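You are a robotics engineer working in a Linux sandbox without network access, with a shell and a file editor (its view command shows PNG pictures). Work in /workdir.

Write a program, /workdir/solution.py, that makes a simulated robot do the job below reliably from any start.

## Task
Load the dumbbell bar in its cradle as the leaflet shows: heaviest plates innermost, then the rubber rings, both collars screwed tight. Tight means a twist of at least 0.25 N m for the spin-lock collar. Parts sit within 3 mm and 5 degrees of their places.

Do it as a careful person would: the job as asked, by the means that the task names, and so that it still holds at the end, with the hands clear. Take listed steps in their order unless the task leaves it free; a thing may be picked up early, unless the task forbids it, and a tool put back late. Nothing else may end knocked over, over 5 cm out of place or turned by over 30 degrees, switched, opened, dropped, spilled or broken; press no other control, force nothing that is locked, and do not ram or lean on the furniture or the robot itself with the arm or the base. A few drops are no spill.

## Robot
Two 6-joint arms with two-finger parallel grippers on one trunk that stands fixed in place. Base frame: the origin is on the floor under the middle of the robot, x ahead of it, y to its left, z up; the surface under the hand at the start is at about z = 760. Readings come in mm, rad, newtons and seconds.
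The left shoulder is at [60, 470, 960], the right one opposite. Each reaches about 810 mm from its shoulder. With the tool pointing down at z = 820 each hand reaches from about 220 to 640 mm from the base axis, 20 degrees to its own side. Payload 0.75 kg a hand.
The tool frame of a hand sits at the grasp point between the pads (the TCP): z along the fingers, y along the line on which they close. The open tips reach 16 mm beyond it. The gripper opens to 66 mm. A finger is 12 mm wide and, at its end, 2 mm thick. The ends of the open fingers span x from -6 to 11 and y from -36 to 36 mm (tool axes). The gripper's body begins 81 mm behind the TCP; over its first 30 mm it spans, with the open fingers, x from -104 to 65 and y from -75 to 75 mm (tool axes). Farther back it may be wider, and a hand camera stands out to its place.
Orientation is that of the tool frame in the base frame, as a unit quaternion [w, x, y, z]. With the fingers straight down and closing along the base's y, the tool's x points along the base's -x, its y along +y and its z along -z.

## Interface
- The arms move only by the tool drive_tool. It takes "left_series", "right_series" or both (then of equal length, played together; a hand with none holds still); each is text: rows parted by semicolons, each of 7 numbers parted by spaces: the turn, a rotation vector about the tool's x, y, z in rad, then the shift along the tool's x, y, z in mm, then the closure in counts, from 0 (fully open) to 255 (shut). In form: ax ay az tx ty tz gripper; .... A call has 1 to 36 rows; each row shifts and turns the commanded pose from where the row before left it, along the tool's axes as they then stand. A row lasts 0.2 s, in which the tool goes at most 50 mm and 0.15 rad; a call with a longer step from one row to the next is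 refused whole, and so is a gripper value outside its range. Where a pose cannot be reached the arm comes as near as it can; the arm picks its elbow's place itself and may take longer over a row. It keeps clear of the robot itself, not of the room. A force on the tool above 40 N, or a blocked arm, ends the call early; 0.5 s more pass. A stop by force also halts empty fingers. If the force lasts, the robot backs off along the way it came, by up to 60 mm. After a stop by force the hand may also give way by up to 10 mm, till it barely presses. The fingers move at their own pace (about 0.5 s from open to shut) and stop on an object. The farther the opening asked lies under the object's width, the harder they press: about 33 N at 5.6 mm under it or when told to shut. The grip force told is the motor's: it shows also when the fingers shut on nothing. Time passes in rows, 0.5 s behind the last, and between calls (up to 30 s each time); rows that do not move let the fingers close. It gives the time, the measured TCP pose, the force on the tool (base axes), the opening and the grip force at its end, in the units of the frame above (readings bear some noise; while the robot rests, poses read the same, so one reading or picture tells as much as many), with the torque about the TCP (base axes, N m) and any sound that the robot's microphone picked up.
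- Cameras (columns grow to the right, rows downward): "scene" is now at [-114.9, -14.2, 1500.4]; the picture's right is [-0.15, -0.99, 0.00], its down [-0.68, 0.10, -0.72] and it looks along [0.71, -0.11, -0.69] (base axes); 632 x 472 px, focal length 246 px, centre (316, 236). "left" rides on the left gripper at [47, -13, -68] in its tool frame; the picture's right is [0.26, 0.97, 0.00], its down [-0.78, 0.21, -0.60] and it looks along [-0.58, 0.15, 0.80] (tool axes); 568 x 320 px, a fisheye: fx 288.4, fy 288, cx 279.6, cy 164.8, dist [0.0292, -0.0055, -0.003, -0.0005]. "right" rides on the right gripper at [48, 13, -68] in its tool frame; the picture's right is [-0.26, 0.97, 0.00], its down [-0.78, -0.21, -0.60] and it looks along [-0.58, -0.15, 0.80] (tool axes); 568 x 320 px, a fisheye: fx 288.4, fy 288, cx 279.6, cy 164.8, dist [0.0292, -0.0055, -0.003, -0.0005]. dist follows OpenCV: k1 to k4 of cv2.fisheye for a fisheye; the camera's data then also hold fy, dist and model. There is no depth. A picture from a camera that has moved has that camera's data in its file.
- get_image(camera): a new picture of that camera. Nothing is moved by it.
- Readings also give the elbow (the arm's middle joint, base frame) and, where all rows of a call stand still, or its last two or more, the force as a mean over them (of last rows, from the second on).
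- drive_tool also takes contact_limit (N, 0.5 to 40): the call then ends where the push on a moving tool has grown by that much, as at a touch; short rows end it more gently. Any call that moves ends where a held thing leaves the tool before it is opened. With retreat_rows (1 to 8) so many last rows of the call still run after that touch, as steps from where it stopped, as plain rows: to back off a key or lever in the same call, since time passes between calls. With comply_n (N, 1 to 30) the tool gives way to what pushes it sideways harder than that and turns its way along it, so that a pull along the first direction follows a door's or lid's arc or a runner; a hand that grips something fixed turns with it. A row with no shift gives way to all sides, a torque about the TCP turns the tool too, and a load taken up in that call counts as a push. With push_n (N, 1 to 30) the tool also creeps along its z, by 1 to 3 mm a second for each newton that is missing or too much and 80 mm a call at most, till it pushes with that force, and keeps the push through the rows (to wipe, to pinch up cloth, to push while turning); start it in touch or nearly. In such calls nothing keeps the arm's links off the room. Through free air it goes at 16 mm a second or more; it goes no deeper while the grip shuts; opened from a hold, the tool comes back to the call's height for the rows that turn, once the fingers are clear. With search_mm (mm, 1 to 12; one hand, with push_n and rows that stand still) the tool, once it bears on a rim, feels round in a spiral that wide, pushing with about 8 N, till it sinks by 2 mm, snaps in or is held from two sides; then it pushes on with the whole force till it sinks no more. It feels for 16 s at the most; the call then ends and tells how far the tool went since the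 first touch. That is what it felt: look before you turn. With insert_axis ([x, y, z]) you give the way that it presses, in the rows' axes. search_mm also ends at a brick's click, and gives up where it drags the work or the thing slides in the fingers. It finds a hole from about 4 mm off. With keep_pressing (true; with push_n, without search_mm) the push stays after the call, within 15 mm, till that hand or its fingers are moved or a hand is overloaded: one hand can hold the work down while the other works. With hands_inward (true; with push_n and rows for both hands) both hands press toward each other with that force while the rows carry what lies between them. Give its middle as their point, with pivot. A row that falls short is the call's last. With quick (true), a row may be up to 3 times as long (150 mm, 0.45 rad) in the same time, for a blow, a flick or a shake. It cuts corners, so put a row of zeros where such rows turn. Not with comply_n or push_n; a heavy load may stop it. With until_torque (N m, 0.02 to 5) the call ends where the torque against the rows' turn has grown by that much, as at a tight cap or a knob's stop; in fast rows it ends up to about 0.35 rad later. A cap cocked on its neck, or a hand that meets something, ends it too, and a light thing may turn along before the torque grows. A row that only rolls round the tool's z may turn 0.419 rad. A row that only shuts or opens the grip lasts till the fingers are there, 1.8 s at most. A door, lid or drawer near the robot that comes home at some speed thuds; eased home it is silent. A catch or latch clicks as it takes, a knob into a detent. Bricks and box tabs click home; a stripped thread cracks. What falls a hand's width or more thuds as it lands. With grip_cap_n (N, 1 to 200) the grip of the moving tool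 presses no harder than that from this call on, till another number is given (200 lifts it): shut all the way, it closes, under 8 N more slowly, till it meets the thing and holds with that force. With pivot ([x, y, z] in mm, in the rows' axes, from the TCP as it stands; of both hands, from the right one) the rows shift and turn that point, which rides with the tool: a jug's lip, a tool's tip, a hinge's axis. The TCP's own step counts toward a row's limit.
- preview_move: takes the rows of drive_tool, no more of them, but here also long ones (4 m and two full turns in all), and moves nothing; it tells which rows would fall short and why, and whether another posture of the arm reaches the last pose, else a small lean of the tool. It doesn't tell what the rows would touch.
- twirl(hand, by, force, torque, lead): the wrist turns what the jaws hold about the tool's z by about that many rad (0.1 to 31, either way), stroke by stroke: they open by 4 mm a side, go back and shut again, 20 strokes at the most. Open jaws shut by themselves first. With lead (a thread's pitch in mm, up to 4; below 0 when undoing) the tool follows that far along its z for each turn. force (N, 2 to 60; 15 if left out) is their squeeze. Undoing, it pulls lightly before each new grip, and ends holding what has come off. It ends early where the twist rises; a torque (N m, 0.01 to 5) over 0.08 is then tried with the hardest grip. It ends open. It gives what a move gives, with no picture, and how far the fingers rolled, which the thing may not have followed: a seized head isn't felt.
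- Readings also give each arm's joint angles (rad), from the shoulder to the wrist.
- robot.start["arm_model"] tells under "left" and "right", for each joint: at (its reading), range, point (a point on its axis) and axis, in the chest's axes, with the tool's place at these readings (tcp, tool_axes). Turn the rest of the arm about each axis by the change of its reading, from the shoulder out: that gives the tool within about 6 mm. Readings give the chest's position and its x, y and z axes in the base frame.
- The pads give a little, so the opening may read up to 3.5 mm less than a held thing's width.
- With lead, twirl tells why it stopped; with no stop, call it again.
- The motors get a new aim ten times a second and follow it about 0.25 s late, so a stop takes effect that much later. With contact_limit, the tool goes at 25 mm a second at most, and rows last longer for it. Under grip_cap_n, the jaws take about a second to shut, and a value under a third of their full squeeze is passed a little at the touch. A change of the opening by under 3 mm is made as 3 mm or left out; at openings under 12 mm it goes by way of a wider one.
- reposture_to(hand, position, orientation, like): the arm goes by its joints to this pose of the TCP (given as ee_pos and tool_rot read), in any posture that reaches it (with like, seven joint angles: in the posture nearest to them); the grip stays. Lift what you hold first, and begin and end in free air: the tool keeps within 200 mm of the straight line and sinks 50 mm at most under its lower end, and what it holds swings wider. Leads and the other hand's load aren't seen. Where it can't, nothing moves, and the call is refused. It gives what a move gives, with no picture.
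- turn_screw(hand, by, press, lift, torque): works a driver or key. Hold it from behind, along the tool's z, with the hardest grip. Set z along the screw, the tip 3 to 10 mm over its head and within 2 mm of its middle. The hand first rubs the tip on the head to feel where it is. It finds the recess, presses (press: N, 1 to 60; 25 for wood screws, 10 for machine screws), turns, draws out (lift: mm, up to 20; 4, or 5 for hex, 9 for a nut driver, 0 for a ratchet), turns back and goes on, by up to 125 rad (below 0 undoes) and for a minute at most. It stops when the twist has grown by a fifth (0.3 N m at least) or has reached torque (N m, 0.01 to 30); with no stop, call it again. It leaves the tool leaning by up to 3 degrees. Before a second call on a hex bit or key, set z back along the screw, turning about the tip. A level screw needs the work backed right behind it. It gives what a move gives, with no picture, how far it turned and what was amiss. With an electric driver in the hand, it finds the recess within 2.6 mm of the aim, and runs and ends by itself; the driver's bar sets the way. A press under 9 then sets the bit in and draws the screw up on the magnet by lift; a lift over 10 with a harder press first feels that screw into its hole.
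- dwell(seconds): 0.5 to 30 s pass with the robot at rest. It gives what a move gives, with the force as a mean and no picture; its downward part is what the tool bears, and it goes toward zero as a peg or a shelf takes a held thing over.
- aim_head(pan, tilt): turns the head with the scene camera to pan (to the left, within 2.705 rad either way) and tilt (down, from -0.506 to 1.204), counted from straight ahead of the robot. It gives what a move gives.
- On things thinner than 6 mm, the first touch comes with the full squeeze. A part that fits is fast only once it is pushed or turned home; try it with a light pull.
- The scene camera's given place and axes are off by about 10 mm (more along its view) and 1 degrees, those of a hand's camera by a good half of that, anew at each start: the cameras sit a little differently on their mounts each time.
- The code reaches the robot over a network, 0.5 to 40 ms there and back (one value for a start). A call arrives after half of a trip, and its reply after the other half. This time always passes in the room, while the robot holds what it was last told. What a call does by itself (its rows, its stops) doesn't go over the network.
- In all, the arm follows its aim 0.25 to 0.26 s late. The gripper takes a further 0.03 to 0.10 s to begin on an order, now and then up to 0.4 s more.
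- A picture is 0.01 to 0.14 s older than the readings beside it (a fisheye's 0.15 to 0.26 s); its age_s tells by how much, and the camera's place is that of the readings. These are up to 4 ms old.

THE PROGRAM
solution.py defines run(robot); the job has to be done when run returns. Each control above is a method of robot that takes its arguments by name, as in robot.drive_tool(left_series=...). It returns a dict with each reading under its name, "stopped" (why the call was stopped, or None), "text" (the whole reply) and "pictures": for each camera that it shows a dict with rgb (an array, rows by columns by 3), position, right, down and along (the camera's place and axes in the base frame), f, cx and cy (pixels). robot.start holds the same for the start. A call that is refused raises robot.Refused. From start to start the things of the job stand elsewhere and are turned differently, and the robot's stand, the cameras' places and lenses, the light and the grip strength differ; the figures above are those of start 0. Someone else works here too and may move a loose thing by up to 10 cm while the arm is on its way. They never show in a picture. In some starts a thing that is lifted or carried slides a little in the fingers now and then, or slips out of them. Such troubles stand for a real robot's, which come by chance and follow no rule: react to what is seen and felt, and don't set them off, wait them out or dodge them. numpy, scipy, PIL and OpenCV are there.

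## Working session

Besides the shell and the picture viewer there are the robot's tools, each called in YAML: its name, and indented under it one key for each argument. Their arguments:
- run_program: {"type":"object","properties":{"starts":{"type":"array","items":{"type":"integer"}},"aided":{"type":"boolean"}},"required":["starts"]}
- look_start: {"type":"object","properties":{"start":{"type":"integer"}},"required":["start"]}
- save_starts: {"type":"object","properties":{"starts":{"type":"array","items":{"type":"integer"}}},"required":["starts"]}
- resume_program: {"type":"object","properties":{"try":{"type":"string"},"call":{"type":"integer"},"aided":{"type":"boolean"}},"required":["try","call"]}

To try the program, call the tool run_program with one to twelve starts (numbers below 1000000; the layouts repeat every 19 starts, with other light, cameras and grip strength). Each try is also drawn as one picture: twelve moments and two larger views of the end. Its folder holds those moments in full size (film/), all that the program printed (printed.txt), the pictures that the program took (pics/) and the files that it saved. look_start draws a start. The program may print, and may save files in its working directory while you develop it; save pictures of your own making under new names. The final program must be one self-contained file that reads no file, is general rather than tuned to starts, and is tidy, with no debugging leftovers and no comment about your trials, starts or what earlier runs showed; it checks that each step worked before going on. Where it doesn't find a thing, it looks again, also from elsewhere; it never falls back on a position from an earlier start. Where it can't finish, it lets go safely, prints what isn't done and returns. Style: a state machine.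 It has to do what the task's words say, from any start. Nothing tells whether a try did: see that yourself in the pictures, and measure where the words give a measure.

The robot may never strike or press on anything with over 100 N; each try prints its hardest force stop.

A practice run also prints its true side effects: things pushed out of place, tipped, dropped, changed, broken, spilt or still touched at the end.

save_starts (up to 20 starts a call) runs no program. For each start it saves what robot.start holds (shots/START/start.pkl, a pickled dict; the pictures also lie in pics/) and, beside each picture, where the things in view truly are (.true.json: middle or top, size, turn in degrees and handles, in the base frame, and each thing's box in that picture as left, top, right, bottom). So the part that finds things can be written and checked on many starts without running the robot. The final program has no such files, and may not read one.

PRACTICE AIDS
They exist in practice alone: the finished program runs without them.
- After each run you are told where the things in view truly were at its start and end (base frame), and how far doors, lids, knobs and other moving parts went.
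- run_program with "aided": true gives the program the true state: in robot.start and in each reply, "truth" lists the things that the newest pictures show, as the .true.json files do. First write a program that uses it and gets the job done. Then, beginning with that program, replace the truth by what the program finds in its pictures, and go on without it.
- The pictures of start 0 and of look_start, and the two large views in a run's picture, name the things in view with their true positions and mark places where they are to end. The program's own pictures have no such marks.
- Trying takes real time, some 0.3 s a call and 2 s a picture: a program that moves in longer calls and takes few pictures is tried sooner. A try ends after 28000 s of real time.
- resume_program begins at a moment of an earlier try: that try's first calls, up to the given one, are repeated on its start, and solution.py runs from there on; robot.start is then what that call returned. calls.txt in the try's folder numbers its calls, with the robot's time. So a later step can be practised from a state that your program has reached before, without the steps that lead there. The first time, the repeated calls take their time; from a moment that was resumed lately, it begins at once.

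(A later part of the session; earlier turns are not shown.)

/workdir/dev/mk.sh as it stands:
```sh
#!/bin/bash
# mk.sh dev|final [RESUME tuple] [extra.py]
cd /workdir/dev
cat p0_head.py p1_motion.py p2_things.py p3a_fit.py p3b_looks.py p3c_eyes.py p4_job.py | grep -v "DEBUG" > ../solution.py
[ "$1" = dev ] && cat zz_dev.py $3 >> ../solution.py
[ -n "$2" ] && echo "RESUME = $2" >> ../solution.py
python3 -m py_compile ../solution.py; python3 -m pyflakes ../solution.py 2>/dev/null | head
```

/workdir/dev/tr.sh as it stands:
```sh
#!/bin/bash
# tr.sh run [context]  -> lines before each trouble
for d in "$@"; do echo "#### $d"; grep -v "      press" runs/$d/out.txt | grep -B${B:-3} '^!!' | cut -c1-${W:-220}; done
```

```bash
cd /workdir/dev; ./mk.sh dev; grep -n "def solve" -A12 ../solution.py; ls ../runs | tail -3
```

```text
195:    def solve(self, place, tool, q, spot=ORIGIN):
196-        """Joints for a pose. A shoulder that bears more than it can raise is only let down."""
197-        laden = self.shoulder_load(q) > self.LIFT_LIMIT
198-        goal = None if laden else self.chain.inverse(place, tool, q, spot)
199-        if goal is None or goal[2] < 0.18:
200-            goal = self.chain.inverse(place, tool, q, spot, shoulder=q[1] if laden else self.chain.range[1, 0])
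201-        if goal is None:
202-            raise OutOfReach(f"the {self.name} arm cannot reach {np.round(place)}")
203-        return goal
204-
205-    def follow(self, path):
206-        """Move through joint goals in free air, and learn the joints' lag from where they come to rest."""
207-        start = last = self.q
025_start6
025_start7
025_start8
```

run_program:
  starts: [6,11,3,13,0,1,2,5,14,17,4,7]
  aided: true

```text
start 6: the program ran to its end; ended at 1650 s after 1220 calls; force stops 0; side effects: none; picture: runs/028_start6/film.png
truly, at the start (base frame, mm): change plate middle [305.0, 385.0, 815.0], turned 88.0 degrees; change plate middle [305.0, 293.0, 833.0], turned 87.0 degrees; rubber ring middle [305.0, 247.0, 794.0], turned 88.0 degrees; change plate middle [305.0, 201.0, 803.0], turned 88.0 degrees; change plate middle [305.0, 155.0, 825.0], turned 88.0 degrees; change plate middle [294.0, -12.0, 825.0], turned 175.0 degrees; rubber ring middle [296.0, -58.0, 794.0], turned 175.0 degrees; change plate middle [298.0, -104.0, 803.0], turned 175.0 degrees; change plate middle [301.0, -150.0, 833.0], turned 173.0 degrees; change plate middle [305.0, -242.0, 815.0], turned 175.0 degrees; spin-lock collar middle [305.0, 339.0, 796.0], turned -89.0 degrees; spin-lock collar middle [303.0, -196.0, 796.0], turned -88.0 degrees; plate holder middle [302.0, -127.0, 797.0], turned -87.0 degrees; dumbbell bar middle [475.0, 70.0, 850.0], turned -90.0 degrees; loading cradle middle [475.0, 70.0, 812.0], turned -90.0 degrees; plate holder middle [308.0, 270.0, 797.0], turned -90.0 degrees
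truly, at the end (base frame, mm): change plate middle [478.0, 166.0, 849.0], turned 179.0 degrees; change plate middle [478.0, 146.0, 849.0], turned 179.0 degrees; rubber ring middle [478.0, 183.0, 849.0], turned 179.0 degrees; change plate middle [478.0, 176.0, 849.0], turned 179.0 degrees; change plate middle [478.0, 156.0, 849.0], turned 179.0 degrees; change plate middle [475.0, -33.0, 849.0], turned 180.0 degrees; change plate middle [474.0, -53.0, 849.0], turned 179.0 degrees; change plate middle [475.0, -20.0, 849.0], turned 180.0 degrees; change plate middle [475.0, -43.0, 849.0], turned 180.0 degrees; spin-lock collar middle [478.0, 196.0, 850.0], turned -1.0 degrees; spin-lock collar middle [476.0, -115.0, 770.0], turned 95.0 degrees; plate holder middle [308.0, 270.0, 797.0], turned -90.0 degrees; table box left latch middle [587.0, -327.0, 879.0], turned to 148.0 degrees (shut 0.0, open 150.0); teal t-shirt middle [348.0, -636.0, 790.0], its own corners (two of the hem, then the upper outer ends) [[271.0, -615.0, 762.0], [337.0, -664.0, 765.0], [336.0, -721.0, 761.0], [293.0, -546.0, 761.0]], the middle of its top edge [447.0, -660.0, 769.0], 18% lying open; storage box middle [590.0, -500.0, 840.0], turned -89.0 degrees; plate holder middle [302.0, -128.0, 797.0], turned -87.0 degrees
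truly, parts that move: table box left latch turns from 0 (shut) to 150 (open) degrees: 148 at the start, 148 to 148 on the way, 148 at the end
Trouble in grasp: the left rubber ring is no longer where it was
Trouble in grasp: the left collar is no longer where it was
Trouble in grasp: the left collar is no longer where it was
Trouble in grasp: the left collar is no longer where it was
Trouble in grasp: the left collar is no longer where it was
Trouble in sight_bar: the collar does not show on the bar
Trouble in sight_bar: the collar does not show on the bar
Trouble in sight_bar: the collar does not show on the bar
Trouble in sight_bar: the collar does not show on the bar
Trouble in screw: the collar does not show on the bar
Trouble in screw: the collar does not show on the bar
Trouble in screw: the collar does not show on the bar
Stopped, as the collar does not show on the bar. Not done: right collar

start 11: the program ran to its end; ended at 1613 s after 1202 calls; force stops 1, the hardest at 40 N; side effects: none; picture: runs/028_start11/film.png
truly, at the start (base frame, mm): change plate middle [305.0, 485.0, 815.0], turned 88.0 degrees; change plate middle [305.0, 393.0, 833.0], turned 87.0 degrees; rubber ring middle [305.0, 347.0, 794.0], turned 88.0 degrees; change plate middle [305.0, 301.0, 803.0], turned 88.0 degrees; change plate middle [305.0, 255.0, 825.0], turned 88.0 degrees; change plate middle [305.0, 85.0, 825.0], turned 172.0 degrees; rubber ring middle [305.0, 39.0, 794.0], turned 172.0 degrees; change plate middle [305.0, -7.0, 803.0], turned 172.0 degrees; change plate middle [305.0, -53.0, 833.0], turned 170.0 degrees; change plate middle [305.0, -145.0, 815.0], turned 172.0 degrees; spin-lock collar middle [305.0, 439.0, 796.0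], turned -89.0 degrees; spin-lock collar middle [305.0, -99.0, 796.0], turned -91.0 degrees; teal t-shirt middle [348.0, -535.0, 790.0], its own corners (two of the hem, then the upper outer ends) [[271.0, -515.0, 762.0], [337.0, -564.0, 765.0], [336.0, -621.0, 761.0], [293.0, -446.0, 761.0]], the middle of its top edge [447.0, -560.0, 769.0], 18% lying open; table box right latch middle [593.0, -573.0, 879.0], turned to 148.0 degrees (shut 0.0, open 150.0); storage box middle [590.0, -400.0, 840.0], turned -89.0 degrees; table box left latch middle [587.0, -227.0, 879.0], turned to 148.0 degrees (shut 0.0, open 150.0)
truly, at the end (base frame, mm): change plate middle [477.0, 269.0, 849.0], turned 179.0 degrees; change plate middle [476.0, 249.0, 849.0], turned 179.0 degrees; rubber ring middle [477.0, 286.0, 849.0], turned 179.0 degrees; change plate middle [477.0, 279.0, 849.0], turned 179.0 degrees; change plate middle [476.0, 259.0, 849.0], turned -1.0 degrees; change plate middle [473.0, 79.0, 849.0], turned -1.0 degrees; rubber ring middle [473.0, 51.0, 849.0], turned -1.0 degrees; change plate middle [473.0, 59.0, 849.0], turned -1.0 degrees; change plate middle [474.0, 89.0, 849.0], turned -1.0 degrees; change plate middle [473.0, 69.0, 849.0], turned -1.0 degrees; spin-lock collar middle [477.0, 299.0, 850.0], turned 179.0 degrees; spin-lock collar middle [473.0, 39.0, 850.0], turned 179.0 degrees; plate holder middle [308.0, 370.0, 797.0], turned -90.0 degrees; teal t-shirt middle [348.0, -535.0, 790.0], its own corners (two of the hem, then the upper outer ends) [[271.0, -515.0, 762.0], [337.0, -564.0, 765.0], [336.0, -621.0, 761.0], [293.0, -446.0, 761.0]], the middle of its top edge [447.0, -560.0, 769.0], 18% lying open; dumbbell bar middle [475.0, 169.0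, 850.0], turned -91.0 degrees; storage box middle [592.0, -402.0, 840.0], turned -89.0 degrees
truly, parts that move: table box right latch turns from 0 (shut) to 150 (open) degrees: 148 at the start, 148 to 148 on the way, 148 at the end; table box left latch turns from 0 (shut) to 150 (open) degrees: 148 at the start, 148 to 148 on the way, 148 at the end
Trouble in screw: the left arm was stopped: stopped in row 1 (left hand): the force on the tool passed its limit at 40 N (the readings are from after the stop); the commanded pose is now the measured one
Trouble in take_collar: the right arm was stopped: stopped in row 5 (right hand): the arm was blocked; the commanded pose is now the measured one
Done: the bar is loaded and both collars are tight.

start 3: the program ran to its end; ended at 1748 s after 1281 calls; force stops 1, the hardest at 40 N; side effects: none; picture: runs/028_start3/film.png
truly, at the start (base frame, mm): change plate middle [355.0, 335.0, 815.0], turned 88.0 degrees; change plate middle [355.0, 243.0, 833.0], turned 87.0 degrees; rubber ring middle [355.0, 197.0, 794.0], turned 88.0 degrees; change plate middle [355.0, 151.0, 803.0], turned 88.0 degrees; change plate middle [355.0, 105.0, 825.0], turned 88.0 degrees; change plate middle [355.0, -65.0, 825.0], turned 172.0 degrees; rubber ring middle [355.0, -111.0, 794.0], turned 172.0 degrees; change plate middle [355.0, -157.0, 803.0], turned 172.0 degrees; change plate middle [355.0, -203.0, 833.0], turned 170.0 degrees; change plate middle [355.0, -295.0, 815.0], turned 172.0 degrees; spin-lock collar middle [355.0, 289.0, 796.0], turned -89.0 degrees; spin-lock collar middle [355.0, -249.0, 796.0], turned -91.0 degrees; plate holder middle [358.0, -180.0, 797.0], turned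 -90.0 degrees; dumbbell bar middle [525.0, 20.0, 850.0], turned -90.0 degrees; plate holder middle [358.0, 220.0, 797.0], turned -90.0 degrees; loading cradle middle [525.0, 20.0, 812.0], turned -90.0 degrees
truly, at the end (base frame, mm): change plate middle [526.0, 119.0, 849.0], turned 179.0 degrees; change plate middle [526.0, 99.0, 849.0], turned 179.0 degrees; rubber ring middle [527.0, 137.0, 849.0], turned 179.0 degrees; change plate middle [526.0, 129.0, 849.0], turned 179.0 degrees; change plate middle [526.0, 109.0, 849.0], turned 179.0 degrees; change plate middle [523.0, -71.0, 849.0], turned 179.0 degrees; change plate middle [523.0, -91.0, 849.0], turned 179.0 degrees; change plate middle [524.0, -61.0, 849.0], turned 179.0 degrees; change plate middle [523.0, -81.0, 849.0], turned -1.0 degrees; spin-lock collar middle [527.0, 149.0, 850.0], turned 179.0 degrees; spin-lock collar middle [523.0, -111.0, 850.0], turned 179.0 degrees; plate holder middle [358.0, 220.0, 797.0], turned -90.0 degrees; plate holder middle [358.0, -181.0, 797.0], turned -90.0 degrees; table box left latch middle [637.0, -377.0, 879.0], turned to 148.0 degrees (shut 0.0, open 150.0); teal t-shirt middle [398.0, -685.0, 790.0], its own corners (two of the hem, then the upper outer ends) [[321.0, -665.0, 762.0], [387.0, -714.0, 765.0], [386.0, -771.0, 761.0], [343.0, -596.0, 761.0]], the middle of its top edge [497.0, -710.0, 769.0], 18% lying open; storage box middle [640.0, -550.0, 840.0], turned -89.0 degrees
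truly, parts that move: table box left latch turns from 0 (shut) to 150 (open) degrees: 148 at the start, 148 to 148 on the way, 148 at the end
Trouble in lift: the rubber ring has slid in the fingers
Trouble in screw: the collar is stiff 4 mm from its place
Trouble in screw: the left arm was stopped: stopped in row 1 (left hand): the force on the tool passed its limit at 40 N (the readings are from after the stop); the commanded pose is now the measured one
Done: the bar is loaded and both collars are tight.

start 13: the program ran to its end; ended at 1597 s after 1186 calls; force stops 0; side effects: none; picture: runs/028_start13/film.png
truly, at the start (base frame, mm): change plate middle [295.0, 227.0, 815.0], turned 87.0 degrees; change plate middle [294.0, 135.0, 833.0], turned 87.0 degrees; rubber ring middle [294.0, 89.0, 794.0], turned 87.0 degrees; change plate middle [293.0, 43.0, 803.0], turned 87.0 degrees; change plate middle [293.0, -3.0, 825.0], turned 87.0 degrees; change plate middle [305.0, -165.0, 825.0], turned 172.0 degrees; rubber ring middle [305.0, -211.0, 794.0], turned 172.0 degrees; change plate middle [305.0, -257.0, 803.0], turned 172.0 degrees; change plate middle [305.0, -303.0, 833.0], turned 170.0 degrees; change plate middle [305.0, -395.0, 815.0], turned 172.0 degrees; spin-lock collar middle [295.0, 181.0, 796.0], turned -90.0 degrees; spin-lock collar middle [305.0, -349.0, 796.0], turned -91.0 degrees; plate holder middle [297.0, 112.0, 797.0], turned -91.0 degrees; dumbbell bar middle [475.0, -80.0, 850.0], turned -90.0 degrees; loading cradle middle [475.0, -80.0, 812.0], turned -90.0 degrees; plate holder middle [308.0, -280.0, 797.0], turned -90.0 degrees
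truly, at the end (base frame, mm): change plate middle [476.0, 19.0, 849.0], turned -1.0 degrees; change plate middle [476.0, -1.0, 849.0], turned 179.0 degrees; rubber ring middle [477.0, 36.0, 849.0], turned 179.0 degrees; change plate middle [476.0, 29.0, 849.0], turned -1.0 degrees; change plate middle [476.0, 9.0, 849.0], turned -1.0 degrees; change plate middle [473.0, -171.0, 849.0], turned -1.0 degrees; change plate middle [473.0, -191.0, 849.0], turned 179.0 degrees; change plate middle [473.0, -161.0, 849.0], turned 179.0 degrees; change plate middle [473.0, -181.0, 849.0], turned -1.0 degrees; spin-lock collar middle [477.0, 49.0, 850.0], turned 179.0 degrees; spin-lock collar middle [473.0, -211.0, 850.0], turned 179.0 degrees; plate holder middle [308.0, -280.0, 797.0], turned -90.0 degrees; table box left latch middle [587.0, -478.0, 879.0], turned to 148.0 degrees (shut 0.0, open 150.0); dumbbell bar middle [475.0, -81.0, 850.0], turned -91.0 degrees; plate holder middle [297.0, 115.0, 797.0], turned -91.0 degrees
truly, parts that move: table box left latch turns from 0 (shut) to 150 (open) degrees: 148 at the start, 148 to 148 on the way, 148 at the end
Done: the bar is loaded and both collars are tight.

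start 0: the program ran to its end; ended at 1530 s after 1126 calls; force stops 0; side effects: none; picture: runs/028_start0/film.png
truly, at the start (base frame, mm): change plate middle [348.0, 327.0, 815.0], turned 88.0 degrees; change plate middle [348.0, 235.0, 833.0], turned 87.0 degrees; rubber ring middle [349.0, 189.0, 794.0], turned 88.0 degrees; change plate middle [349.0, 143.0, 803.0], turned 88.0 degrees; change plate middle [349.0, 97.0, 825.0], turned 87.0 degrees; change plate middle [355.0, -65.0, 825.0], turned 172.0 degrees; rubber ring middle [355.0, -111.0, 794.0], turned 172.0 degrees; change plate middle [355.0, -157.0, 803.0], turned 172.0 degrees; change plate middle [355.0, -203.0, 833.0], turned 170.0 degrees; change plate middle [355.0, -295.0, 815.0], turned 172.0 degrees; spin-lock collar middle [348.0, 281.0, 796.0], turned -89.0 degrees; spin-lock collar middle [355.0, -249.0, 796.0], turned -91.0 degrees; plate holder middle [358.0, -180.0, 797.0], turned -90.0 degrees; dumbbell bar middle [525.0, 20.0, 850.0], turned -90.0 degrees; plate holder middle [352.0, 212.0, 797.0], turned -90.0 degrees; loading cradle middle [525.0, 20.0, 812.0], turned -90.0 degrees
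truly, at the end (base frame, mm): change plate middle [526.0, 119.0, 849.0], turned 179.0 degrees; change plate middle [526.0, 99.0, 849.0], turned -1.0 degrees; rubber ring middle [527.0, 136.0, 849.0], turned 179.0 degrees; change plate middle [527.0, 129.0, 849.0], turned -1.0 degrees; change plate middle [526.0, 109.0, 849.0], turned -1.0 degrees; change plate middle [522.0, -71.0, 849.0], turned 179.0 degrees; change plate middle [523.0, -91.0, 849.0], turned 179.0 degrees; change plate middle [523.0, -61.0, 849.0], turned -1.0 degrees; change plate middle [523.0, -81.0, 849.0], turned -1.0 degrees; spin-lock collar middle [527.0, 148.0, 850.0], turned 179.0 degrees; spin-lock collar middle [522.0, -111.0, 850.0], turned 179.0 degrees; plate holder middle [351.0, 212.0, 797.0], turned -90.0 degrees; plate holder middle [358.0, -180.0, 797.0], turned -90.0 degrees; table box left latch middle [637.0, -377.0, 879.0], turned to 148.0 degrees (shut 0.0, open 150.0); teal t-shirt middle [398.0, -685.0, 790.0], its own corners (two of the hem, then the upper outer ends) [[321.0, -665.0, 762.0], [387.0, -714.0, 765.0], [386.0, -771.0, 761.0], [343.0, -596.0, 761.0]], the middle of its top edge [497.0, -710.0, 769.0], 18% lying open; storage box middle [640.0, -550.0, 840.0], turned -89.0 degrees
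truly, parts that move: table box left latch turns from 0 (shut) to 150 (open) degrees: 148 at the start, 148 to 148 on the way, 148 at the end
Done: the bar is loaded and both collars are tight.

start 1: the program ran to its end; ended at 1713 s after 1250 calls; force stops 0; side effects: none; picture: runs/028_start1/film.png
truly, at the start (base frame, mm): change plate middle [300.0, 384.0, 815.0], turned 86.0 degrees; change plate middle [296.0, 292.0, 833.0], turned 86.0 degrees; rubber ring middle [294.0, 246.0, 794.0], turned 86.0 degrees; change plate middle [293.0, 200.0, 803.0], turned 86.0 degrees; change plate middle [291.0, 154.0, 825.0], turned 86.0 degrees; change plate middle [305.0, -15.0, 825.0], turned 172.0 degrees; rubber ring middle [305.0, -61.0, 794.0], turned 172.0 degrees; change plate middle [305.0, -107.0, 803.0], turned 172.0 degrees; change plate middle [305.0, -153.0, 833.0], turned 170.0 degrees; change plate middle [305.0, -245.0, 815.0], turned 172.0 degrees; spin-lock collar middle [298.0, 338.0, 796.0], turned -92.0 degrees; spin-lock collar middle [305.0, -199.0, 796.0], turned -91.0 degrees; plate holder middle [308.0, -130.0, 797.0], turned -90.0 degrees; dumbbell bar middle [475.0, 70.0, 850.0], turned -90.0 degrees; plate holder middle [298.0, 269.0, 797.0], turned -92.0 degrees; loading cradle middle [475.0, 70.0, 812.0], turned -90.0 degrees
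truly, at the end (base frame, mm): change plate middle [476.0, 169.0, 849.0], turned 179.0 degrees; change plate middle [476.0, 149.0, 849.0], turned -1.0 degrees; rubber ring middle [477.0, 186.0, 849.0], turned -1.0 degrees; change plate middle [477.0, 179.0, 849.0], turned -1.0 degrees; change plate middle [476.0, 159.0, 849.0], turned -1.0 degrees; change plate middle [473.0, -21.0, 849.0], turned 179.0 degrees; rubber ring middle [472.0, -48.0, 849.0], turned 179.0 degrees; change plate middle [473.0, -41.0, 849.0], turned 179.0 degrees; change plate middle [473.0, -11.0, 849.0], turned 179.0 degrees; change plate middle [473.0, -31.0, 849.0], turned 179.0 degrees; spin-lock collar middle [477.0, 199.0, 850.0], turned 179.0 degrees; spin-lock collar middle [472.0, -61.0, 850.0], turned 179.0 degrees; plate holder middle [298.0, 270.0, 797.0], turned -93.0 degrees; table box left latch middle [587.0, -327.0, 879.0], turned to 148.0 degrees (shut 0.0, open 150.0); teal t-shirt middle [348.0, -635.0, 790.0], its own corners (two of the hem, then the upper outer ends) [[271.0, -615.0, 762.0], [337.0, -664.0, 765.0], [336.0, -721.0, 761.0], [293.0, -546.0, 761.0]], the middle of its top edge [447.0, -660.0, 769.0], 18% lying open; storage box middle [590.0, -500.0, 840.0], turned -89.0 degrees
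truly, parts that move: table box left latch turns from 0 (shut) to 150 (open) degrees: 148 at the start, 148 to 148 on the way, 148 at the end
Trouble in push: the rubber ring stays 8 mm from its place
Trouble in push: the rubber ring stays 8 mm from its place
Trouble in push: the rubber ring stays 8 mm from its place
Trouble in push: the rubber ring stays 8 mm from its place
Done: the bar is loaded and both collars are tight.

start 2: the program ran to its end; ended at 191 s after 142 calls; force stops 1, the hardest at 40 N; side effects: none; picture: runs/028_start2/film.png
truly, at the start (base frame, mm): change plate middle [340.0, 330.0, 815.0], turned 89.0 degrees; change plate middle [346.0, 238.0, 833.0], turned 89.0 degrees; rubber ring middle [348.0, 192.0, 794.0], turned 89.0 degrees; change plate middle [351.0, 146.0, 803.0], turned 89.0 degrees; change plate middle [354.0, 101.0, 825.0], turned 89.0 degrees; change plate middle [355.0, -65.0, 825.0], turned 172.0 degrees; rubber ring middle [355.0, -111.0, 794.0], turned 172.0 degrees; change plate middle [355.0, -157.0, 803.0], turned 172.0 degrees; change plate middle [355.0, -203.0, 833.0], turned 170.0 degrees; change plate middle [355.0, -295.0, 815.0], turned 172.0 degrees; spin-lock collar middle [343.0, 284.0, 796.0], turned -85.0 degrees; spin-lock collar middle [355.0, -249.0, 796.0], turned -91.0 degrees; plate holder middle [358.0, -180.0, 797.0], turned -90.0 degrees; plate holder middle [350.0, 215.0, 797.0], turned -87.0 degrees; dumbbell bar middle [525.0, 20.0, 850.0], turned -90.0 degrees; loading cradle middle [525.0, 20.0, 812.0], turned -90.0 degrees
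truly, at the end (base frame, mm): change plate middle [340.0, 330.0, 816.0], turned 115.0 degrees; change plate middle [525.0, 101.0, 849.0], turned 28.0 degrees; rubber ring middle [348.0, 192.0, 794.0], turned 86.0 degrees; change plate middle [351.0, 146.0, 804.0], turned 81.0 degrees; change plate middle [354.0, 101.0, 826.0], turned 63.0 degrees; change plate middle [355.0, -65.0, 826.0], turned -158.0 degrees; rubber ring middle [355.0, -111.0, 794.0], turned -109.0 degrees; change plate middle [355.0, -157.0, 804.0], turned -20.0 degrees; change plate middle [689.0, -173.0, 825.0], turned 179.0 degrees; change plate middle [355.0, -295.0, 816.0], turned -4.0 degrees; spin-lock collar middle [343.0, 284.0, 796.0], turned -86.0 degrees; spin-lock collar middle [355.0, -249.0, 796.0], turned -91.0 degrees; plate holder middle [350.0, 215.0, 797.0], turned -87.0 degrees; plate holder middle [358.0, -180.0, 797.0], turned -90.0 degrees; table box left latch middle [637.0, -377.0, 879.0], turned to 148.0 degrees (shut 0.0, open 150.0); teal t-shirt middle [398.0, -686.0, 790.0], its own corners (two of the hem, then the upper outer ends) [[321.0, -665.0, 762.0], [387.0, -714.0, 765.0], [386.0, -771.0, 761.0], [343.0, -596.0, 761.0]], the middle of its top edge [497.0, -710.0, 769.0], 18% lying open
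truly, parts that move: table box left latch turns from 0 (shut) to 150 (open) degrees: 148 at the start, 148 to 148 on the way, 148 at the end
Trouble in carry: the right arm was stopped: stopped in row 5 (right hand): the held thing left the tool; the commanded pose is now the measured one
Trouble in carry: the right arm cannot reach [ 568. -171.  927.]
Trouble in put_back: the right arm was stopped: stopped in row 1 (right hand): the force on the tool passed its limit at 40 N (the readings are from after the stop); the commanded pose is now the measured one
Trouble in put_back: the right arm was stopped: stopped in row 2 (right hand): the arm was blocked; the commanded pose is now the measured one
Trouble in put_back: the right arm was stopped: stopped in row 2 (right hand): the arm was blocked; the commanded pose is now the measured one
Trouble in put_back: the right arm was stopped: stopped in row 2 (right hand): the arm was blocked; the commanded pose is now the measured one
Trouble in put_back: the right arm was stopped: stopped in row 1 (right hand): the arm was blocked; the commanded pose is now the measured one
Stopped, as the right arm was stopped: stopped in row 1 (right hand): the arm was blocked; the commanded pose is now the measured one. Not done: right 1 kg plate, left 0.75 kg plate, right 0.75 kg plate, left 0.5 kg plate, right 0.5 kg plate, left 0.25 kg plate, right 0.25 kg plate, left rubber ring, right rubber ring, left collar, right collar

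start 5: the program ran to its end; ended at 1509 s after 1132 calls; force stops 0; side effects: none; picture: runs/028_start5/film.png
truly, at the start (base frame, mm): change plate middle [305.0, 385.0, 815.0], turned 88.0 degrees; change plate middle [305.0, 293.0, 833.0], turned 87.0 degrees; rubber ring middle [305.0, 247.0, 794.0], turned 88.0 degrees; change plate middle [305.0, 201.0, 803.0], turned 88.0 degrees; change plate middle [305.0, 155.0, 825.0], turned 88.0 degrees; change plate middle [305.0, -15.0, 825.0], turned 172.0 degrees; rubber ring middle [305.0, -61.0, 794.0], turned 172.0 degrees; change plate middle [305.0, -107.0, 803.0], turned 172.0 degrees; change plate middle [305.0, -153.0, 833.0], turned 170.0 degrees; change plate middle [305.0, -245.0, 815.0], turned 172.0 degrees; spin-lock collar middle [305.0, 339.0, 796.0], turned -89.0 degrees; spin-lock collar middle [305.0, -199.0, 796.0], turned -91.0 degrees; plate holder middle [308.0, -130.0, 797.0], turned -90.0 degrees; dumbbell bar middle [475.0, 70.0, 850.0], turned -90.0 degrees; loading cradle middle [475.0, 70.0, 812.0], turned -90.0 degrees; plate holder middle [308.0, 270.0, 797.0], turned -90.0 degrees
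truly, at the end (base frame, mm): change plate middle [476.0, 169.0, 849.0], turned 179.0 degrees; change plate middle [476.0, 149.0, 849.0], turned 179.0 degrees; rubber ring middle [477.0, 187.0, 849.0], turned 179.0 degrees; change plate middle [477.0, 179.0, 849.0], turned 179.0 degrees; change plate middle [476.0, 159.0, 849.0], turned 179.0 degrees; change plate middle [473.0, -21.0, 849.0], turned -1.0 degrees; rubber ring middle [473.0, -48.0, 849.0], turned 179.0 degrees; change plate middle [473.0, -41.0, 849.0], turned 179.0 degrees; change plate middle [473.0, -11.0, 849.0], turned -1.0 degrees; change plate middle [473.0, -31.0, 849.0], turned -1.0 degrees; spin-lock collar middle [477.0, 199.0, 850.0], turned 179.0 degrees; spin-lock collar middle [473.0, -61.0, 850.0], turned 179.0 degrees; plate holder middle [308.0, 270.0, 797.0], turned -90.0 degrees; table box left latch middle [587.0, -327.0, 879.0], turned to 148.0 degrees (shut 0.0, open 150.0); teal t-shirt middle [348.0, -636.0, 790.0], its own corners (two of the hem, then the upper outer ends) [[271.0, -615.0, 762.0], [337.0, -664.0, 765.0], [336.0, -721.0, 761.0], [293.0, -546.0, 761.0]], the middle of its top edge [447.0, -660.0, 769.0], 18% lying open; storage box middle [590.0, -500.0, 840.0], turned -89.0 degrees
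truly, parts that move: table box left latch turns from 0 (shut) to 150 (open) degrees: 148 at the start, 148 to 148 on the way, 148 at the end
Done: the bar is loaded and both collars are tight.

start 14: the program ran to its end; ended at 848 s after 658 calls; force stops 0; side effects: none; picture: runs/028_start14/film.png
truly, at the start (base frame, mm): change plate middle [305.0, 235.0, 815.0], turned 88.0 degrees; change plate middle [305.0, 143.0, 833.0], turned 87.0 degrees; rubber ring middle [305.0, 97.0, 794.0], turned 88.0 degrees; change plate middle [305.0, 51.0, 803.0], turned 88.0 degrees; change plate middle [305.0, 5.0, 825.0], turned 88.0 degrees; change plate middle [305.0, -165.0, 825.0], turned 172.0 degrees; rubber ring middle [305.0, -211.0, 794.0], turned 172.0 degrees; change plate middle [305.0, -257.0, 803.0], turned 172.0 degrees; change plate middle [305.0, -303.0, 833.0], turned 170.0 degrees; change plate middle [305.0, -395.0, 815.0], turned 172.0 degrees; spin-lock collar middle [305.0, 189.0, 796.0], turned -89.0 degrees; spin-lock collar middle [305.0, -349.0, 796.0], turned -91.0 degrees; table box left latch middle [587.0, -477.0, 879.0], turned to 148.0 degrees (shut 0.0, open 150.0); plate holder middle [308.0, 120.0, 797.0], turned -90.0 degrees; dumbbell bar middle [475.0, -80.0, 850.0], turned -90.0 degrees; plate holder middle [308.0, -280.0, 797.0], turned -90.0 degrees
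truly, at the end (base frame, mm): change plate middle [474.0, 26.0, 849.0], turned 0.0 degrees; change plate middle [474.0, 2.0, 849.0], turned -180.0 degrees; rubber ring middle [474.0, 46.0, 849.0], turned 176.0 degrees; change plate middle [474.0, 36.0, 849.0], turned -180.0 degrees; change plate middle [474.0, 14.0, 849.0], turned -180.0 degrees; change plate middle [475.0, -173.0, 849.0], turned -180.0 degrees; rubber ring middle [294.0, -234.0, 787.0], turned 90.0 degrees; change plate middle [475.0, -194.0, 849.0], turned 177.0 degrees; change plate middle [474.0, -161.0, 849.0], turned -180.0 degrees; change plate middle [475.0, -183.0, 849.0], turned 0.0 degrees; spin-lock collar middle [305.0, 190.0, 796.0], turned -90.0 degrees; spin-lock collar middle [305.0, -350.0, 796.0], turned -91.0 degrees; plate holder middle [308.0, -281.0, 797.0], turned -90.0 degrees; table box left latch middle [587.0, -477.0, 879.0], turned to 148.0 degrees (shut 0.0, open 150.0); plate holder middle [308.0, 121.0, 797.0], turned -90.0 degrees; dumbbell bar middle [474.0, -80.0, 850.0], turned -90.0 degrees
truly, parts that move: table box left latch turns from 0 (shut) to 150 (open) degrees: 148 at the start, 148 to 148 on the way, 148 at the end
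Trouble in lift: the rubber ring has slid in the fingers
Trouble in thread: the rubber ring does not go onto the bar
Trouble in thread: the rubber ring does not go onto the bar
Trouble in find: the right rubber ring is not to be seen
Trouble in find: the right rubber ring is not to be seen
Trouble in find: the right rubber ring is not to be seen
Trouble in find: the right rubber ring is not to be seen
Stopped, as the right rubber ring is not to be seen. Not done: right rubber ring, left collar, right collar

start 17: the program ran to its end; ended at 1644 s after 1235 calls; force stops 0; side effects: none; picture: runs/028_start17/film.png
truly, at the start (base frame, mm): change plate middle [355.0, 285.0, 815.0], turned 88.0 degrees; change plate middle [355.0, 193.0, 833.0], turned 87.0 degrees; rubber ring middle [355.0, 147.0, 794.0], turned 88.0 degrees; change plate middle [355.0, 101.0, 803.0], turned 88.0 degrees; change plate middle [355.0, 55.0, 825.0], turned 88.0 degrees; change plate middle [350.0, -118.0, 825.0], turned 171.0 degrees; rubber ring middle [349.0, -164.0, 794.0], turned 171.0 degrees; change plate middle [348.0, -210.0, 803.0], turned 171.0 degrees; change plate middle [347.0, -256.0, 833.0], turned 169.0 degrees; change plate middle [345.0, -348.0, 815.0], turned 171.0 degrees; spin-lock collar middle [355.0, 239.0, 796.0], turned -89.0 degrees; spin-lock collar middle [346.0, -302.0, 796.0], turned -92.0 degrees; plate holder middle [358.0, 170.0, 797.0], turned -90.0 degrees; dumbbell bar middle [525.0, -30.0, 850.0], turned -90.0 degrees; plate holder middle [350.0, -233.0, 797.0], turned -91.0 degrees; loading cradle middle [525.0, -30.0, 812.0], turned -90.0 degrees
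truly, at the end (base frame, mm): change plate middle [526.0, 68.0, 849.0], turned -1.0 degrees; change plate middle [525.0, 48.0, 849.0], turned -1.0 degrees; rubber ring middle [526.0, 85.0, 849.0], turned -1.0 degrees; change plate middle [526.0, 78.0, 849.0], turned -1.0 degrees; change plate middle [526.0, 58.0, 849.0], turned -1.0 degrees; change plate middle [522.0, -122.0, 849.0], turned 179.0 degrees; change plate middle [522.0, -142.0, 849.0], turned 179.0 degrees; change plate middle [523.0, -112.0, 849.0], turned 179.0 degrees; change plate middle [522.0, -132.0, 849.0], turned -1.0 degrees; spin-lock collar middle [526.0, 99.0, 850.0], turned -1.0 degrees; spin-lock collar middle [522.0, -162.0, 850.0], turned 179.0 degrees; plate holder middle [348.0, -241.0, 797.0], turned -93.0 degrees; plate holder middle [358.0, 171.0, 797.0], turned -90.0 degrees; table box left latch middle [637.0, -427.0, 879.0], turned to 148.0 degrees (shut 0.0, open 150.0)
truly, parts that move: table box left latch turns from 0 (shut) to 150 (open) degrees: 148 at the start, 148 to 148 on the way, 148 at the end
Trouble in lift: the 0.25 kg plate has slid in the fingers
Trouble in grasp: the right rubber ring is no longer where it was
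Trouble in grasp: the fingers missed the rubber ring
Done: the bar is loaded and both collars are tight.

start 4: the program ran to its end; ended at 1498 s after 1101 calls; force stops 0; side effects: none; picture: runs/028_start4/film.png
truly, at the start (base frame, mm): change plate middle [355.0, 335.0, 815.0], turned 88.0 degrees; change plate middle [355.0, 243.0, 833.0], turned 87.0 degrees; rubber ring middle [355.0, 197.0, 794.0], turned 88.0 degrees; change plate middle [355.0, 151.0, 803.0], turned 88.0 degrees; change plate middle [355.0, 105.0, 825.0], turned 88.0 degrees; change plate middle [355.0, -65.0, 825.0], turned 172.0 degrees; rubber ring middle [355.0, -111.0, 794.0], turned 172.0 degrees; change plate middle [355.0, -157.0, 803.0], turned 172.0 degrees; change plate middle [355.0, -203.0, 833.0], turned 170.0 degrees; change plate middle [355.0, -295.0, 815.0], turned 172.0 degrees; spin-lock collar middle [355.0, 289.0, 796.0], turned -89.0 degrees; spin-lock collar middle [355.0, -249.0, 796.0], turned -91.0 degrees; plate holder middle [358.0, -180.0, 797.0], turned -90.0 degrees; plate holder middle [358.0, 220.0, 797.0], turned -90.0 degrees; dumbbell bar middle [525.0, 20.0, 850.0], turned -90.0 degrees; loading cradle middle [525.0, 20.0, 812.0], turned -90.0 degrees
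truly, at the end (base frame, mm): change plate middle [527.0, 118.0, 849.0], turned 179.0 degrees; change plate middle [526.0, 98.0, 849.0], turned -1.0 degrees; rubber ring middle [527.0, 135.0, 849.0], turned 179.0 degrees; change plate middle [527.0, 128.0, 849.0], turned 179.0 degrees; change plate middle [527.0, 108.0, 849.0], turned -1.0 degrees; change plate middle [523.0, -72.0, 849.0], turned 179.0 degrees; change plate middle [522.0, -92.0, 849.0], turned -1.0 degrees; change plate middle [523.0, -62.0, 849.0], turned 179.0 degrees; change plate middle [523.0, -82.0, 849.0], turned -1.0 degrees; spin-lock collar middle [528.0, 148.0, 850.0], turned 179.0 degrees; spin-lock collar middle [522.0, -112.0, 850.0], turned 179.0 degrees; plate holder middle [358.0, 220.0, 797.0], turned -90.0 degrees; plate holder middle [358.0, -181.0, 797.0], turned -90.0 degrees; table box left latch middle [643.0, -379.0, 879.0], turned to 148.0 degrees (shut 0.0, open 150.0); teal t-shirt middle [398.0, -686.0, 790.0], its own corners (two of the hem, then the upper outer ends) [[321.0, -665.0, 762.0], [387.0, -714.0, 765.0], [386.0, -771.0, 761.0], [343.0, -596.0, 761.0]], the middle of its top edge [497.0, -710.0, 769.0], 18% lying open; storage box middle [644.0, -552.0, 840.0], turned -90.0 degrees
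truly, parts that move: table box left latch turns from 0 (shut) to 150 (open) degrees: 148 at the start, 148 to 148 on the way, 148 at the end
Done: the bar is loaded and both collars are tight.

start 7: the program ran to its end; ended at 1587 s after 1142 calls; force stops 1, the hardest at 40 N; side effects: none; picture: runs/028_start7/film.png
truly, at the start (base frame, mm): change plate middle [297.0, 388.0, 815.0], turned 89.0 degrees; change plate middle [299.0, 296.0, 833.0], turned 88.0 degrees; rubber ring middle [301.0, 250.0, 794.0], turned 89.0 degrees; change plate middle [302.0, 204.0, 803.0], turned 89.0 degrees; change plate middle [303.0, 158.0, 825.0], turned 88.0 degrees; change plate middle [305.0, -15.0, 825.0], turned 172.0 degrees; rubber ring middle [305.0, -61.0, 794.0], turned 172.0 degrees; change plate middle [305.0, -107.0, 803.0], turned 172.0 degrees; change plate middle [305.0, -153.0, 833.0], turned 170.0 degrees; change plate middle [305.0, -245.0, 815.0], turned 172.0 degrees; spin-lock collar middle [298.0, 342.0, 796.0], turned -87.0 degrees; spin-lock collar middle [305.0, -199.0, 796.0], turned -91.0 degrees; plate holder middle [308.0, -130.0, 797.0], turned -90.0 degrees; dumbbell bar middle [475.0, 70.0, 850.0], turned -90.0 degrees; plate holder middle [303.0, 273.0, 797.0], turned -88.0 degrees; loading cradle middle [475.0, 70.0, 812.0], turned -90.0 degrees
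truly, at the end (base frame, mm): change plate middle [476.0, 168.0, 849.0], turned 179.0 degrees; change plate middle [476.0, 148.0, 849.0], turned 179.0 degrees; rubber ring middle [476.0, 186.0, 849.0], turned 179.0 degrees; change plate middle [476.0, 178.0, 849.0], turned 179.0 degrees; change plate middle [476.0, 158.0, 849.0], turned 179.0 degrees; change plate middle [474.0, -22.0, 849.0], turned -1.0 degrees; rubber ring middle [473.0, -49.0, 849.0], turned -1.0 degrees; change plate middle [473.0, -42.0, 849.0], turned -1.0 degrees; change plate middle [474.0, -12.0, 849.0], turned 179.0 degrees; change plate middle [473.0, -32.0, 849.0], turned -1.0 degrees; spin-lock collar middle [476.0, 198.0, 850.0], turned 179.0 degrees; spin-lock collar middle [473.0, -62.0, 850.0], turned 179.0 degrees; plate holder middle [303.0, 274.0, 797.0], turned -88.0 degrees; table box left latch middle [591.0, -328.0, 879.0], turned to 148.0 degrees (shut 0.0, open 150.0); teal t-shirt middle [348.0, -635.0, 790.0], its own corners (two of the hem, then the upper outer ends) [[271.0, -615.0, 762.0], [337.0, -664.0, 765.0], [336.0, -721.0, 761.0], [293.0, -546.0, 761.0]], the middle of its top edge [447.0, -660.0, 769.0], 18% lying open; storage box middle [593.0, -501.0, 840.0], turned -90.0 degrees
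truly, parts that move: table box left latch turns from 0 (shut) to 150 (open) degrees: 148 at the start, 148 to 148 on the way, 148 at the end
Trouble in screw: the left arm was stopped: stopped in row 1 (left hand): the force on the tool passed its limit at 40 N (the readings are from after the stop); the commanded pose is now the measured one
Trouble in grasp: the right collar is no longer where it was
Done: the bar is loaded and both collars are tight.
```

```bash
cd /workdir; B=7 W=260 dev/tr.sh 028_start11 028_start7 028_start3
```

```text
#### 028_start11
   bar #774 moved [-0.2 -0.   0.3] err [-8.6 -4.9 -5.8] ax [ 1.3 56.9  2.1] slack [-0.7  1.3  1.6  2.5  2.8  3.4] true [0.  1.  1.  2.  3.5 3. ] | 0.88/539 bla0.89 blu0.88 chr0.59 gre0.96 met0.91 red0.94 yel0.97
      roll #782 120 w=46.6 twist=0.07 lag=-11 F=[-2.6, 4.2, 1.7] | part [474, 303, 850] y-180 t90 bar [474, 170, 850] y-90 t0 cradle [475, 170, 812] y-90 t0 holder [308, 370, 797] y-90 t0
      roll #792 120 w=46.6 twist=0.05 lag=-8 F=[-3.5, 5.2, 3.8] | part [474, 302, 850] y0 t90 bar [474, 170, 850] y-90 t0 cradle [475, 170, 812] y-90 t0 holder [308, 370, 797] y-90 t0
      roll #805 120 w=46.6 twist=0.06 lag=-6 F=[-6.1, 4.9, 4.8] | part [474, 301, 850] y180 t90 bar [474, 170, 850] y-90 t0 cradle [475, 170, 812] y-90 t0 holder [308, 370, 797] y-90 t0
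   bar #810 moved [ 0.5 -0.4 -0.4] err [-8.1 -5.4 -6.3] ax [ 1.4 56.9  2.1] slack [-0.5  1.6  2.   1.8  0.6  1.7] true [0.  1.  1.  1.  1.5 1. ] | 0.87/577 bla0.74 blu0.85 chr0.60 gre0.96 met0.92 red0.92 yel0.97
      roll #818 120 w=46.5 twist=0.06 lag=-8 F=[-2.0, 3.9, 3.0] | part [475, 301, 850] y180 t90 bar [474, 170, 850] y-90 t0 cradle [475, 170, 812] y-90 t0 holder [308, 370, 797] y-90 t0
      roll #828 120 w=48.9 twist=0.08 lag=-6 F=[1.8, 0.1, -0.6] | part [474, 300, 850] y0 t90 bar [474, 170, 850] y-90 t0 cradle [475, 170, 812] y-90 t0 holder [308, 370, 797] y-90 t0
!! stopped 837 stopped in row 1 (left hand): the force on the tool passed its limit at 40 N (the readings are from after the stop); the commanded pose is now the measured one
      roll #837 80 w=46.6 twist=None lag=0 F=[0.0, -1.8, 0.1] | part [474, 300, 850] y0 t90 bar [474, 170, 850] y-90 t0 cradle [475, 170, 812] y-90 t0 holder [308, 370, 797] y-90 t0
!! TROUBLE the left arm was stopped: stopped in row 1 (left hand): the force on the tool passed its limit at 40 N (the readings are from after the stop); the commanded pose is now the measured one | part [474, 300, 850] y0 t90 bar [474, 170, 850] y-90 t0 cradl
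--
   held #893 w=49.8 [-2.2  0.1  3.6] n [ 0.3 -0.3  0.4] err [-2.7  2.7 -1.5] | 0.85/125 chr0.82 met0.87
   bar #893 moved [-0.7  0.4  0.6] err [-1.4  1.6 -1.9] ax [ -0.9 -57.    2.1] slack [-1.7  1.4  1.4  2.8  5. ] true [0.  0.  1.  3.  6.5] | 0.95/351 bla0.65 blu0.95 gre0.95 met0.89 red0.95 yel0.95
== call 898 t=1194 real=1902 thread right collar
== call 915 t=1208 real=1941 sight_bar right collar
   bar #917 moved [ 5.2 -2.3  0.6] err [ 3.8 -0.6 -1.3] ax [ -1.6 -57.    0.9] slack [ 1.   1.5  1.4  3.4  6.  10.1] true [ 0.   0.   1.   3.   6.5 11. ] | 0.86/617 bla0.73 blu0.93 chr0.53 gre0.93 met0.96 red0.95 yel0.95
== call 917 t=1209 real=1948 take_collar right collar
   bar #920 moved [-13.6   2.1  -5.6] err [-9.8  1.4 -6.9] ax [  0.5 -57.    2.2] slack [-1.3  1.1  1.7  2.5  6.  10.4] true [ 0.   0.   1.   3.   6.5 11. ] | 0.96/467 blu0.96 chr0.91 gre0.92 met0.88 red0.96 yel0.96
!! stopped 921 stopped in row 5 (right hand): the arm was blocked; the commanded pose is now the measured one
!! TROUBLE the right arm was stopped: stopped in row 5 (right hand): the arm was blocked; the commanded pose is now the measured one | part [475, 29, 850] y180 t90 bar [474, 170, 850] y-90 t0 cradle [475, 170, 812] y-90 t0 holder [308, -30, 797] y-90 t0
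#### 028_start7
   bar #584 moved [ 0.6  0.1 -0.5] err [0.6 2.5 0.8] ax [-0.9 57.   0.2] slack [ 1.1  3.4  5.6  5.3  6.5 10.1] true [ 2.   3.   5.   5.   7.5 10. ] | 0.92/565 bla0.81 blu0.86 chr0.76 gre0.96 met0.96 red0.93 yel0.97
      roll #593 120 w=47.1 twist=0.07 lag=-13 F=[-0.2, 2.5, 0.9] | part [474, 210, 850] y-180 t90 bar [474, 70, 850] y-90 t0 cradle [475, 70, 812] y-90 t0 holder [303, 274, 797] y-88 t0
      roll #604 120 w=46.7 twist=0.09 lag=-15 F=[-3.8, 5.1, 4.6] | part [474, 209, 850] y0 t90 bar [474, 70, 850] y-90 t0 cradle [475, 70, 812] y-90 t0 holder [303, 274, 797] y-88 t0
      roll #617 120 w=46.7 twist=0.06 lag=-9 F=[-3.2, 6.0, 2.4] | part [474, 209, 850] y0 t90 bar [474, 70, 850] y-90 t0 cradle [475, 70, 812] y-90 t0 holder [303, 274, 797] y-88 t0
   bar #622 moved [-0.9 -0.1 -0.5] err [-0.3  2.4  0.3] ax [-0.6 57.   0.5] slack [1.1 3.4 5.6 5.4 6.6 8.4] true [2.  3.  5.  5.  7.5 9. ] | 0.94/554 bla0.86 blu0.89 chr0.83 gre0.96 met0.95 red0.94 yel0.97
      roll #630 120 w=46.7 twist=0.08 lag=-15 F=[-1.1, 3.1, 1.9] | part [474, 208, 850] y-180 t90 bar [474, 70, 850] y-90 t0 cradle [475, 70, 812] y-90 t0 holder [303, 274, 797] y-88 t0
      roll #643 120 w=46.7 twist=0.06 lag=-10 F=[-1.5, 3.5, 1.3] | part [474, 207, 850] y0 t90 bar [474, 70, 850] y-90 t0 cradle [475, 70, 812] y-90 t0 holder [303, 274, 797] y-88 t0
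!! stopped 656 stopped in row 1 (left hand): the force on the tool passed its limit at 40 N (the readings are from after the stop); the commanded pose is now the measured one
      roll #656 120 w=46.7 twist=None lag=0 F=[-0.9, -1.0, -0.6] | part [474, 207, 850] y0 t90 bar [474, 70, 850] y-90 t2 cradle [475, 70, 812] y-90 t0 holder [303, 274, 797] y-88 t0
!! TROUBLE the left arm was stopped: stopped in row 1 (left hand): the force on the tool passed its limit at 40 N (the readings are from after the stop); the commanded pose is now the measured one | part [474, 207, 850] y0 t90 bar [474, 70, 850] y-90 t2 cradle
--
== call 835 t=1147 real=1879 step_done left collar
== call 836 t=1151 real=1881 sight_bar right collar
   bar #838 moved [-0.4 -4.7  0.8] err [-1.3  0.9  3.4] ax [  0.6 -57.   -1. ] slack [0.3 1.  0.9 0.8 1.8] true [0.  0.  0.  0.  1.5] | 0.84/598 bla0.71 blu0.91 gre0.94 met0.93 red0.89 rib0.44 thr0.33 yel0.95
== call 838 t=1155 real=1888 find right collar
   find #840 moved [3.6 4.9 2.8] err [-3.   4.1  3.3] n [ -2.3 -57.    0.4] | 0.68/132 chr0.68 ; 0.70/132 chr0.70
== call 840 t=1160 real=1892 grasp right collar
   refine #842 NONE | 0.58/144 chr0.55 met0.73
!! TROUBLE the right collar is no longer where it was | part [305, -199, 796] y-91 t90 bar [475, 68, 850] y-90 t0 holder [308, -131, 797] y-90 t0
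#### 028_start3
== call 487 t=633 real=943 find left rubber ring
   find #489 moved [-6.2  3.2  3.8] err [-0.5  6.9  3.3] n [ 1.4 57.   1.2] | 0.73/86 bla0.86 met0.61 ; 0.37/86 bla0.26 met0.42
== call 489 t=639 real=947 grasp left rubber ring
   refine #491 moved [ 4.2 -9.   1.2] err [ 3.7 -2.1  4.5] n [ 1.9 56.9  1.9] | 0.76/102 bla0.92 met0.58
   refine #494 moved [-0.   0.7  0.5] err [ 2.3 -1.4  2.6] n [ 2.2 56.9  1.9] | 0.76/118 bla0.96 met0.49
== call 496 t=647 real=956 lift left rubber ring
   held #498 w=4.6 [17.4 -1.1 55. ] n [ 0.5 -0.1 -2.5] err [  2.1  -1.9 -24.7] | 0.56/121 bla0.66 met0.40 ; 0.52/120 bla0.49 met0.53 ; 0.53/117 bla0.48 met0.54 ; 0.68/101 bla0.44 met0.90 ; 0.67/91 bla0.42 met0.88
!! TROUBLE the rubber ring has slid in the fingers | part [356, 197, 820] y85 t91 bar [524, 20, 850] y-90 t0 cradle [525, 20, 812] y-90 t0 holder [358, 220, 797] y-90 t0
--
      roll #874 120 w=54.5 twist=0.06 lag=-10 F=[0.1, 0.8, 0.1] | part [525, 151, 850] y180 t90 bar [524, 20, 850] y-90 t0 cradle [525, 20, 812] y-90 t0 holder [358, 220, 797] y-90 t0
      roll #888 120 w=54.5 twist=0.08 lag=-7 F=[0.9, -0.4, 0.3] | part [525, 150, 850] y0 t90 bar [524, 20, 850] y-90 t0 cradle [525, 20, 812] y-90 t0 holder [358, 220, 797] y-90 t0
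      roll #901 120 w=54.5 twist=0.05 lag=-5 F=[0.3, 2.2, -2.9] | part [525, 150, 850] y0 t90 bar [524, 20, 850] y-90 t0 cradle [525, 20, 812] y-90 t0 holder [358, 220, 797] y-90 t0
   bar #909 moved [0.4 0.2 0.2] err [-5.8 -3.4 -1.9] ax [ 2.9 56.9  1.1] slack [-0.4  0.6  0.9  0.8 -0.3  3.8] true [ 0.   0.   0.   0.  -0.5  0. ] | 0.79/530 bla0.26 blu0.92 chr0.42 gre0.93 met0.86 red0.94 yel0.96
      roll #915 40 w=54.5 twist=0.29 lag=-33 F=[3.1, 2.1, -0.4] | part [525, 150, 850] y180 t90 bar [524, 20, 850] y-90 t0 cradle [525, 20, 812] y-90 t0 holder [358, 220, 797] y-90 t0
      roll #916 48 w=54.5 twist=0.45 lag=-50 F=[2.1, 2.3, 0.1] | part [525, 150, 850] y180 t90 bar [524, 20, 850] y-90 t1 cradle [525, 20, 812] y-90 t0 holder [358, 220, 797] y-90 t0
   bar #919 moved [-1.3  0.2 -0.5] err [-7.1 -3.2 -2.4] ax [ 2.7 56.9  1.4] slack [-0.1  0.   0.4  0.7 -0.5  4.2] true [ 0.   0.   0.   0.  -0.5  0. ] | 0.78/536 bla0.43 blu0.95 chr0.39 gre0.94 met0.83 red0.94 yel0.95
!! TROUBLE the collar is stiff 4 mm from its place | part [525, 150, 850] y180 t90 bar [525, 20, 850] y-90 t0 cradle [525, 20, 812] y-90 t0 holder [358, 220, 797] y-90 t0
--
   bar #929 moved [ 2.6 -2.5  0.7] err [-2.2  5.5 -2.8] ax [ 1.8 57.   1.3] slack [ 0.1  0.9  0.6  0.3 -0.6  2.4] true [ 0.   0.   0.   0.  -0.5  0. ] | 0.81/617 bla0.73 blu0.96 chr0.40 gre0.93 met0.93 red0.82 yel0.95
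== call 929 t=1233 real=1891 take_collar left collar
   bar #932 moved [-6.9 -7.1 -1.9] err [-9.1 -1.6 -4.6] ax [ 2.3 56.9  1.5] slack [-0.4  1.5  1.7 -0.6 -0.6  1.9] true [   0.     0.     0.     0.  -240.5    0. ] | 0.94/509 blu0.97 chr0.84 gre0.92 met0.86 red0.96 yel0.96
   bar #936 moved [-0.3 -2.3  1.2] err [-9.4 -3.9 -3.4] ax [ 2.5 56.9  1.4] slack [ 0.1  0.9  1.8 -0.5 -0.5  3.9] true [ 0.   0.   0.   0.  -0.5  0. ] | 0.77/488 bla0.12 blu0.91 chr0.49 gre0.89 met0.79 red0.93 yel0.95
   bar #939 moved [ 0.9  0.2 -0.4] err [-8.5 -3.7 -3.8] ax [ 2.4 56.9  1.6] slack [ 0.5  0.8  1.8 -0.2 -0.4  3.6] true [ 0.   0.   0.   0.  -0.5  0. ] | 0.78/544 bla0.36 blu0.96 chr0.43 gre0.92 met0.76 red0.93 yel0.96
== call 939 t=1250 real=1909 screw left collar
   bar #942 moved [ 2.4 -0.3  1.8] err [-6.1 -4.  -1.9] ax [ 3.  56.9  0.8] slack [ 0.2  1.2  1.5  0.2 -1.3  3.6] true [ 0.   0.   0.   0.  -0.5  0. ] | 0.80/536 bla0.39 blu0.92 chr0.46 gre0.96 met0.86 red0.94 yel0.96
!! stopped 944 stopped in row 1 (left hand): the force on the tool passed its limit at 40 N (the readings are from after the stop); the commanded pose is now the measured one
!! TROUBLE the left arm was stopped: stopped in row 1 (left hand): the force on the tool passed its limit at 40 N (the readings are from after the stop); the commanded pose is now the measured one | part [525, 150, 850] y180 t90 bar [525, 20, 850] y-90 t0 crad
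```

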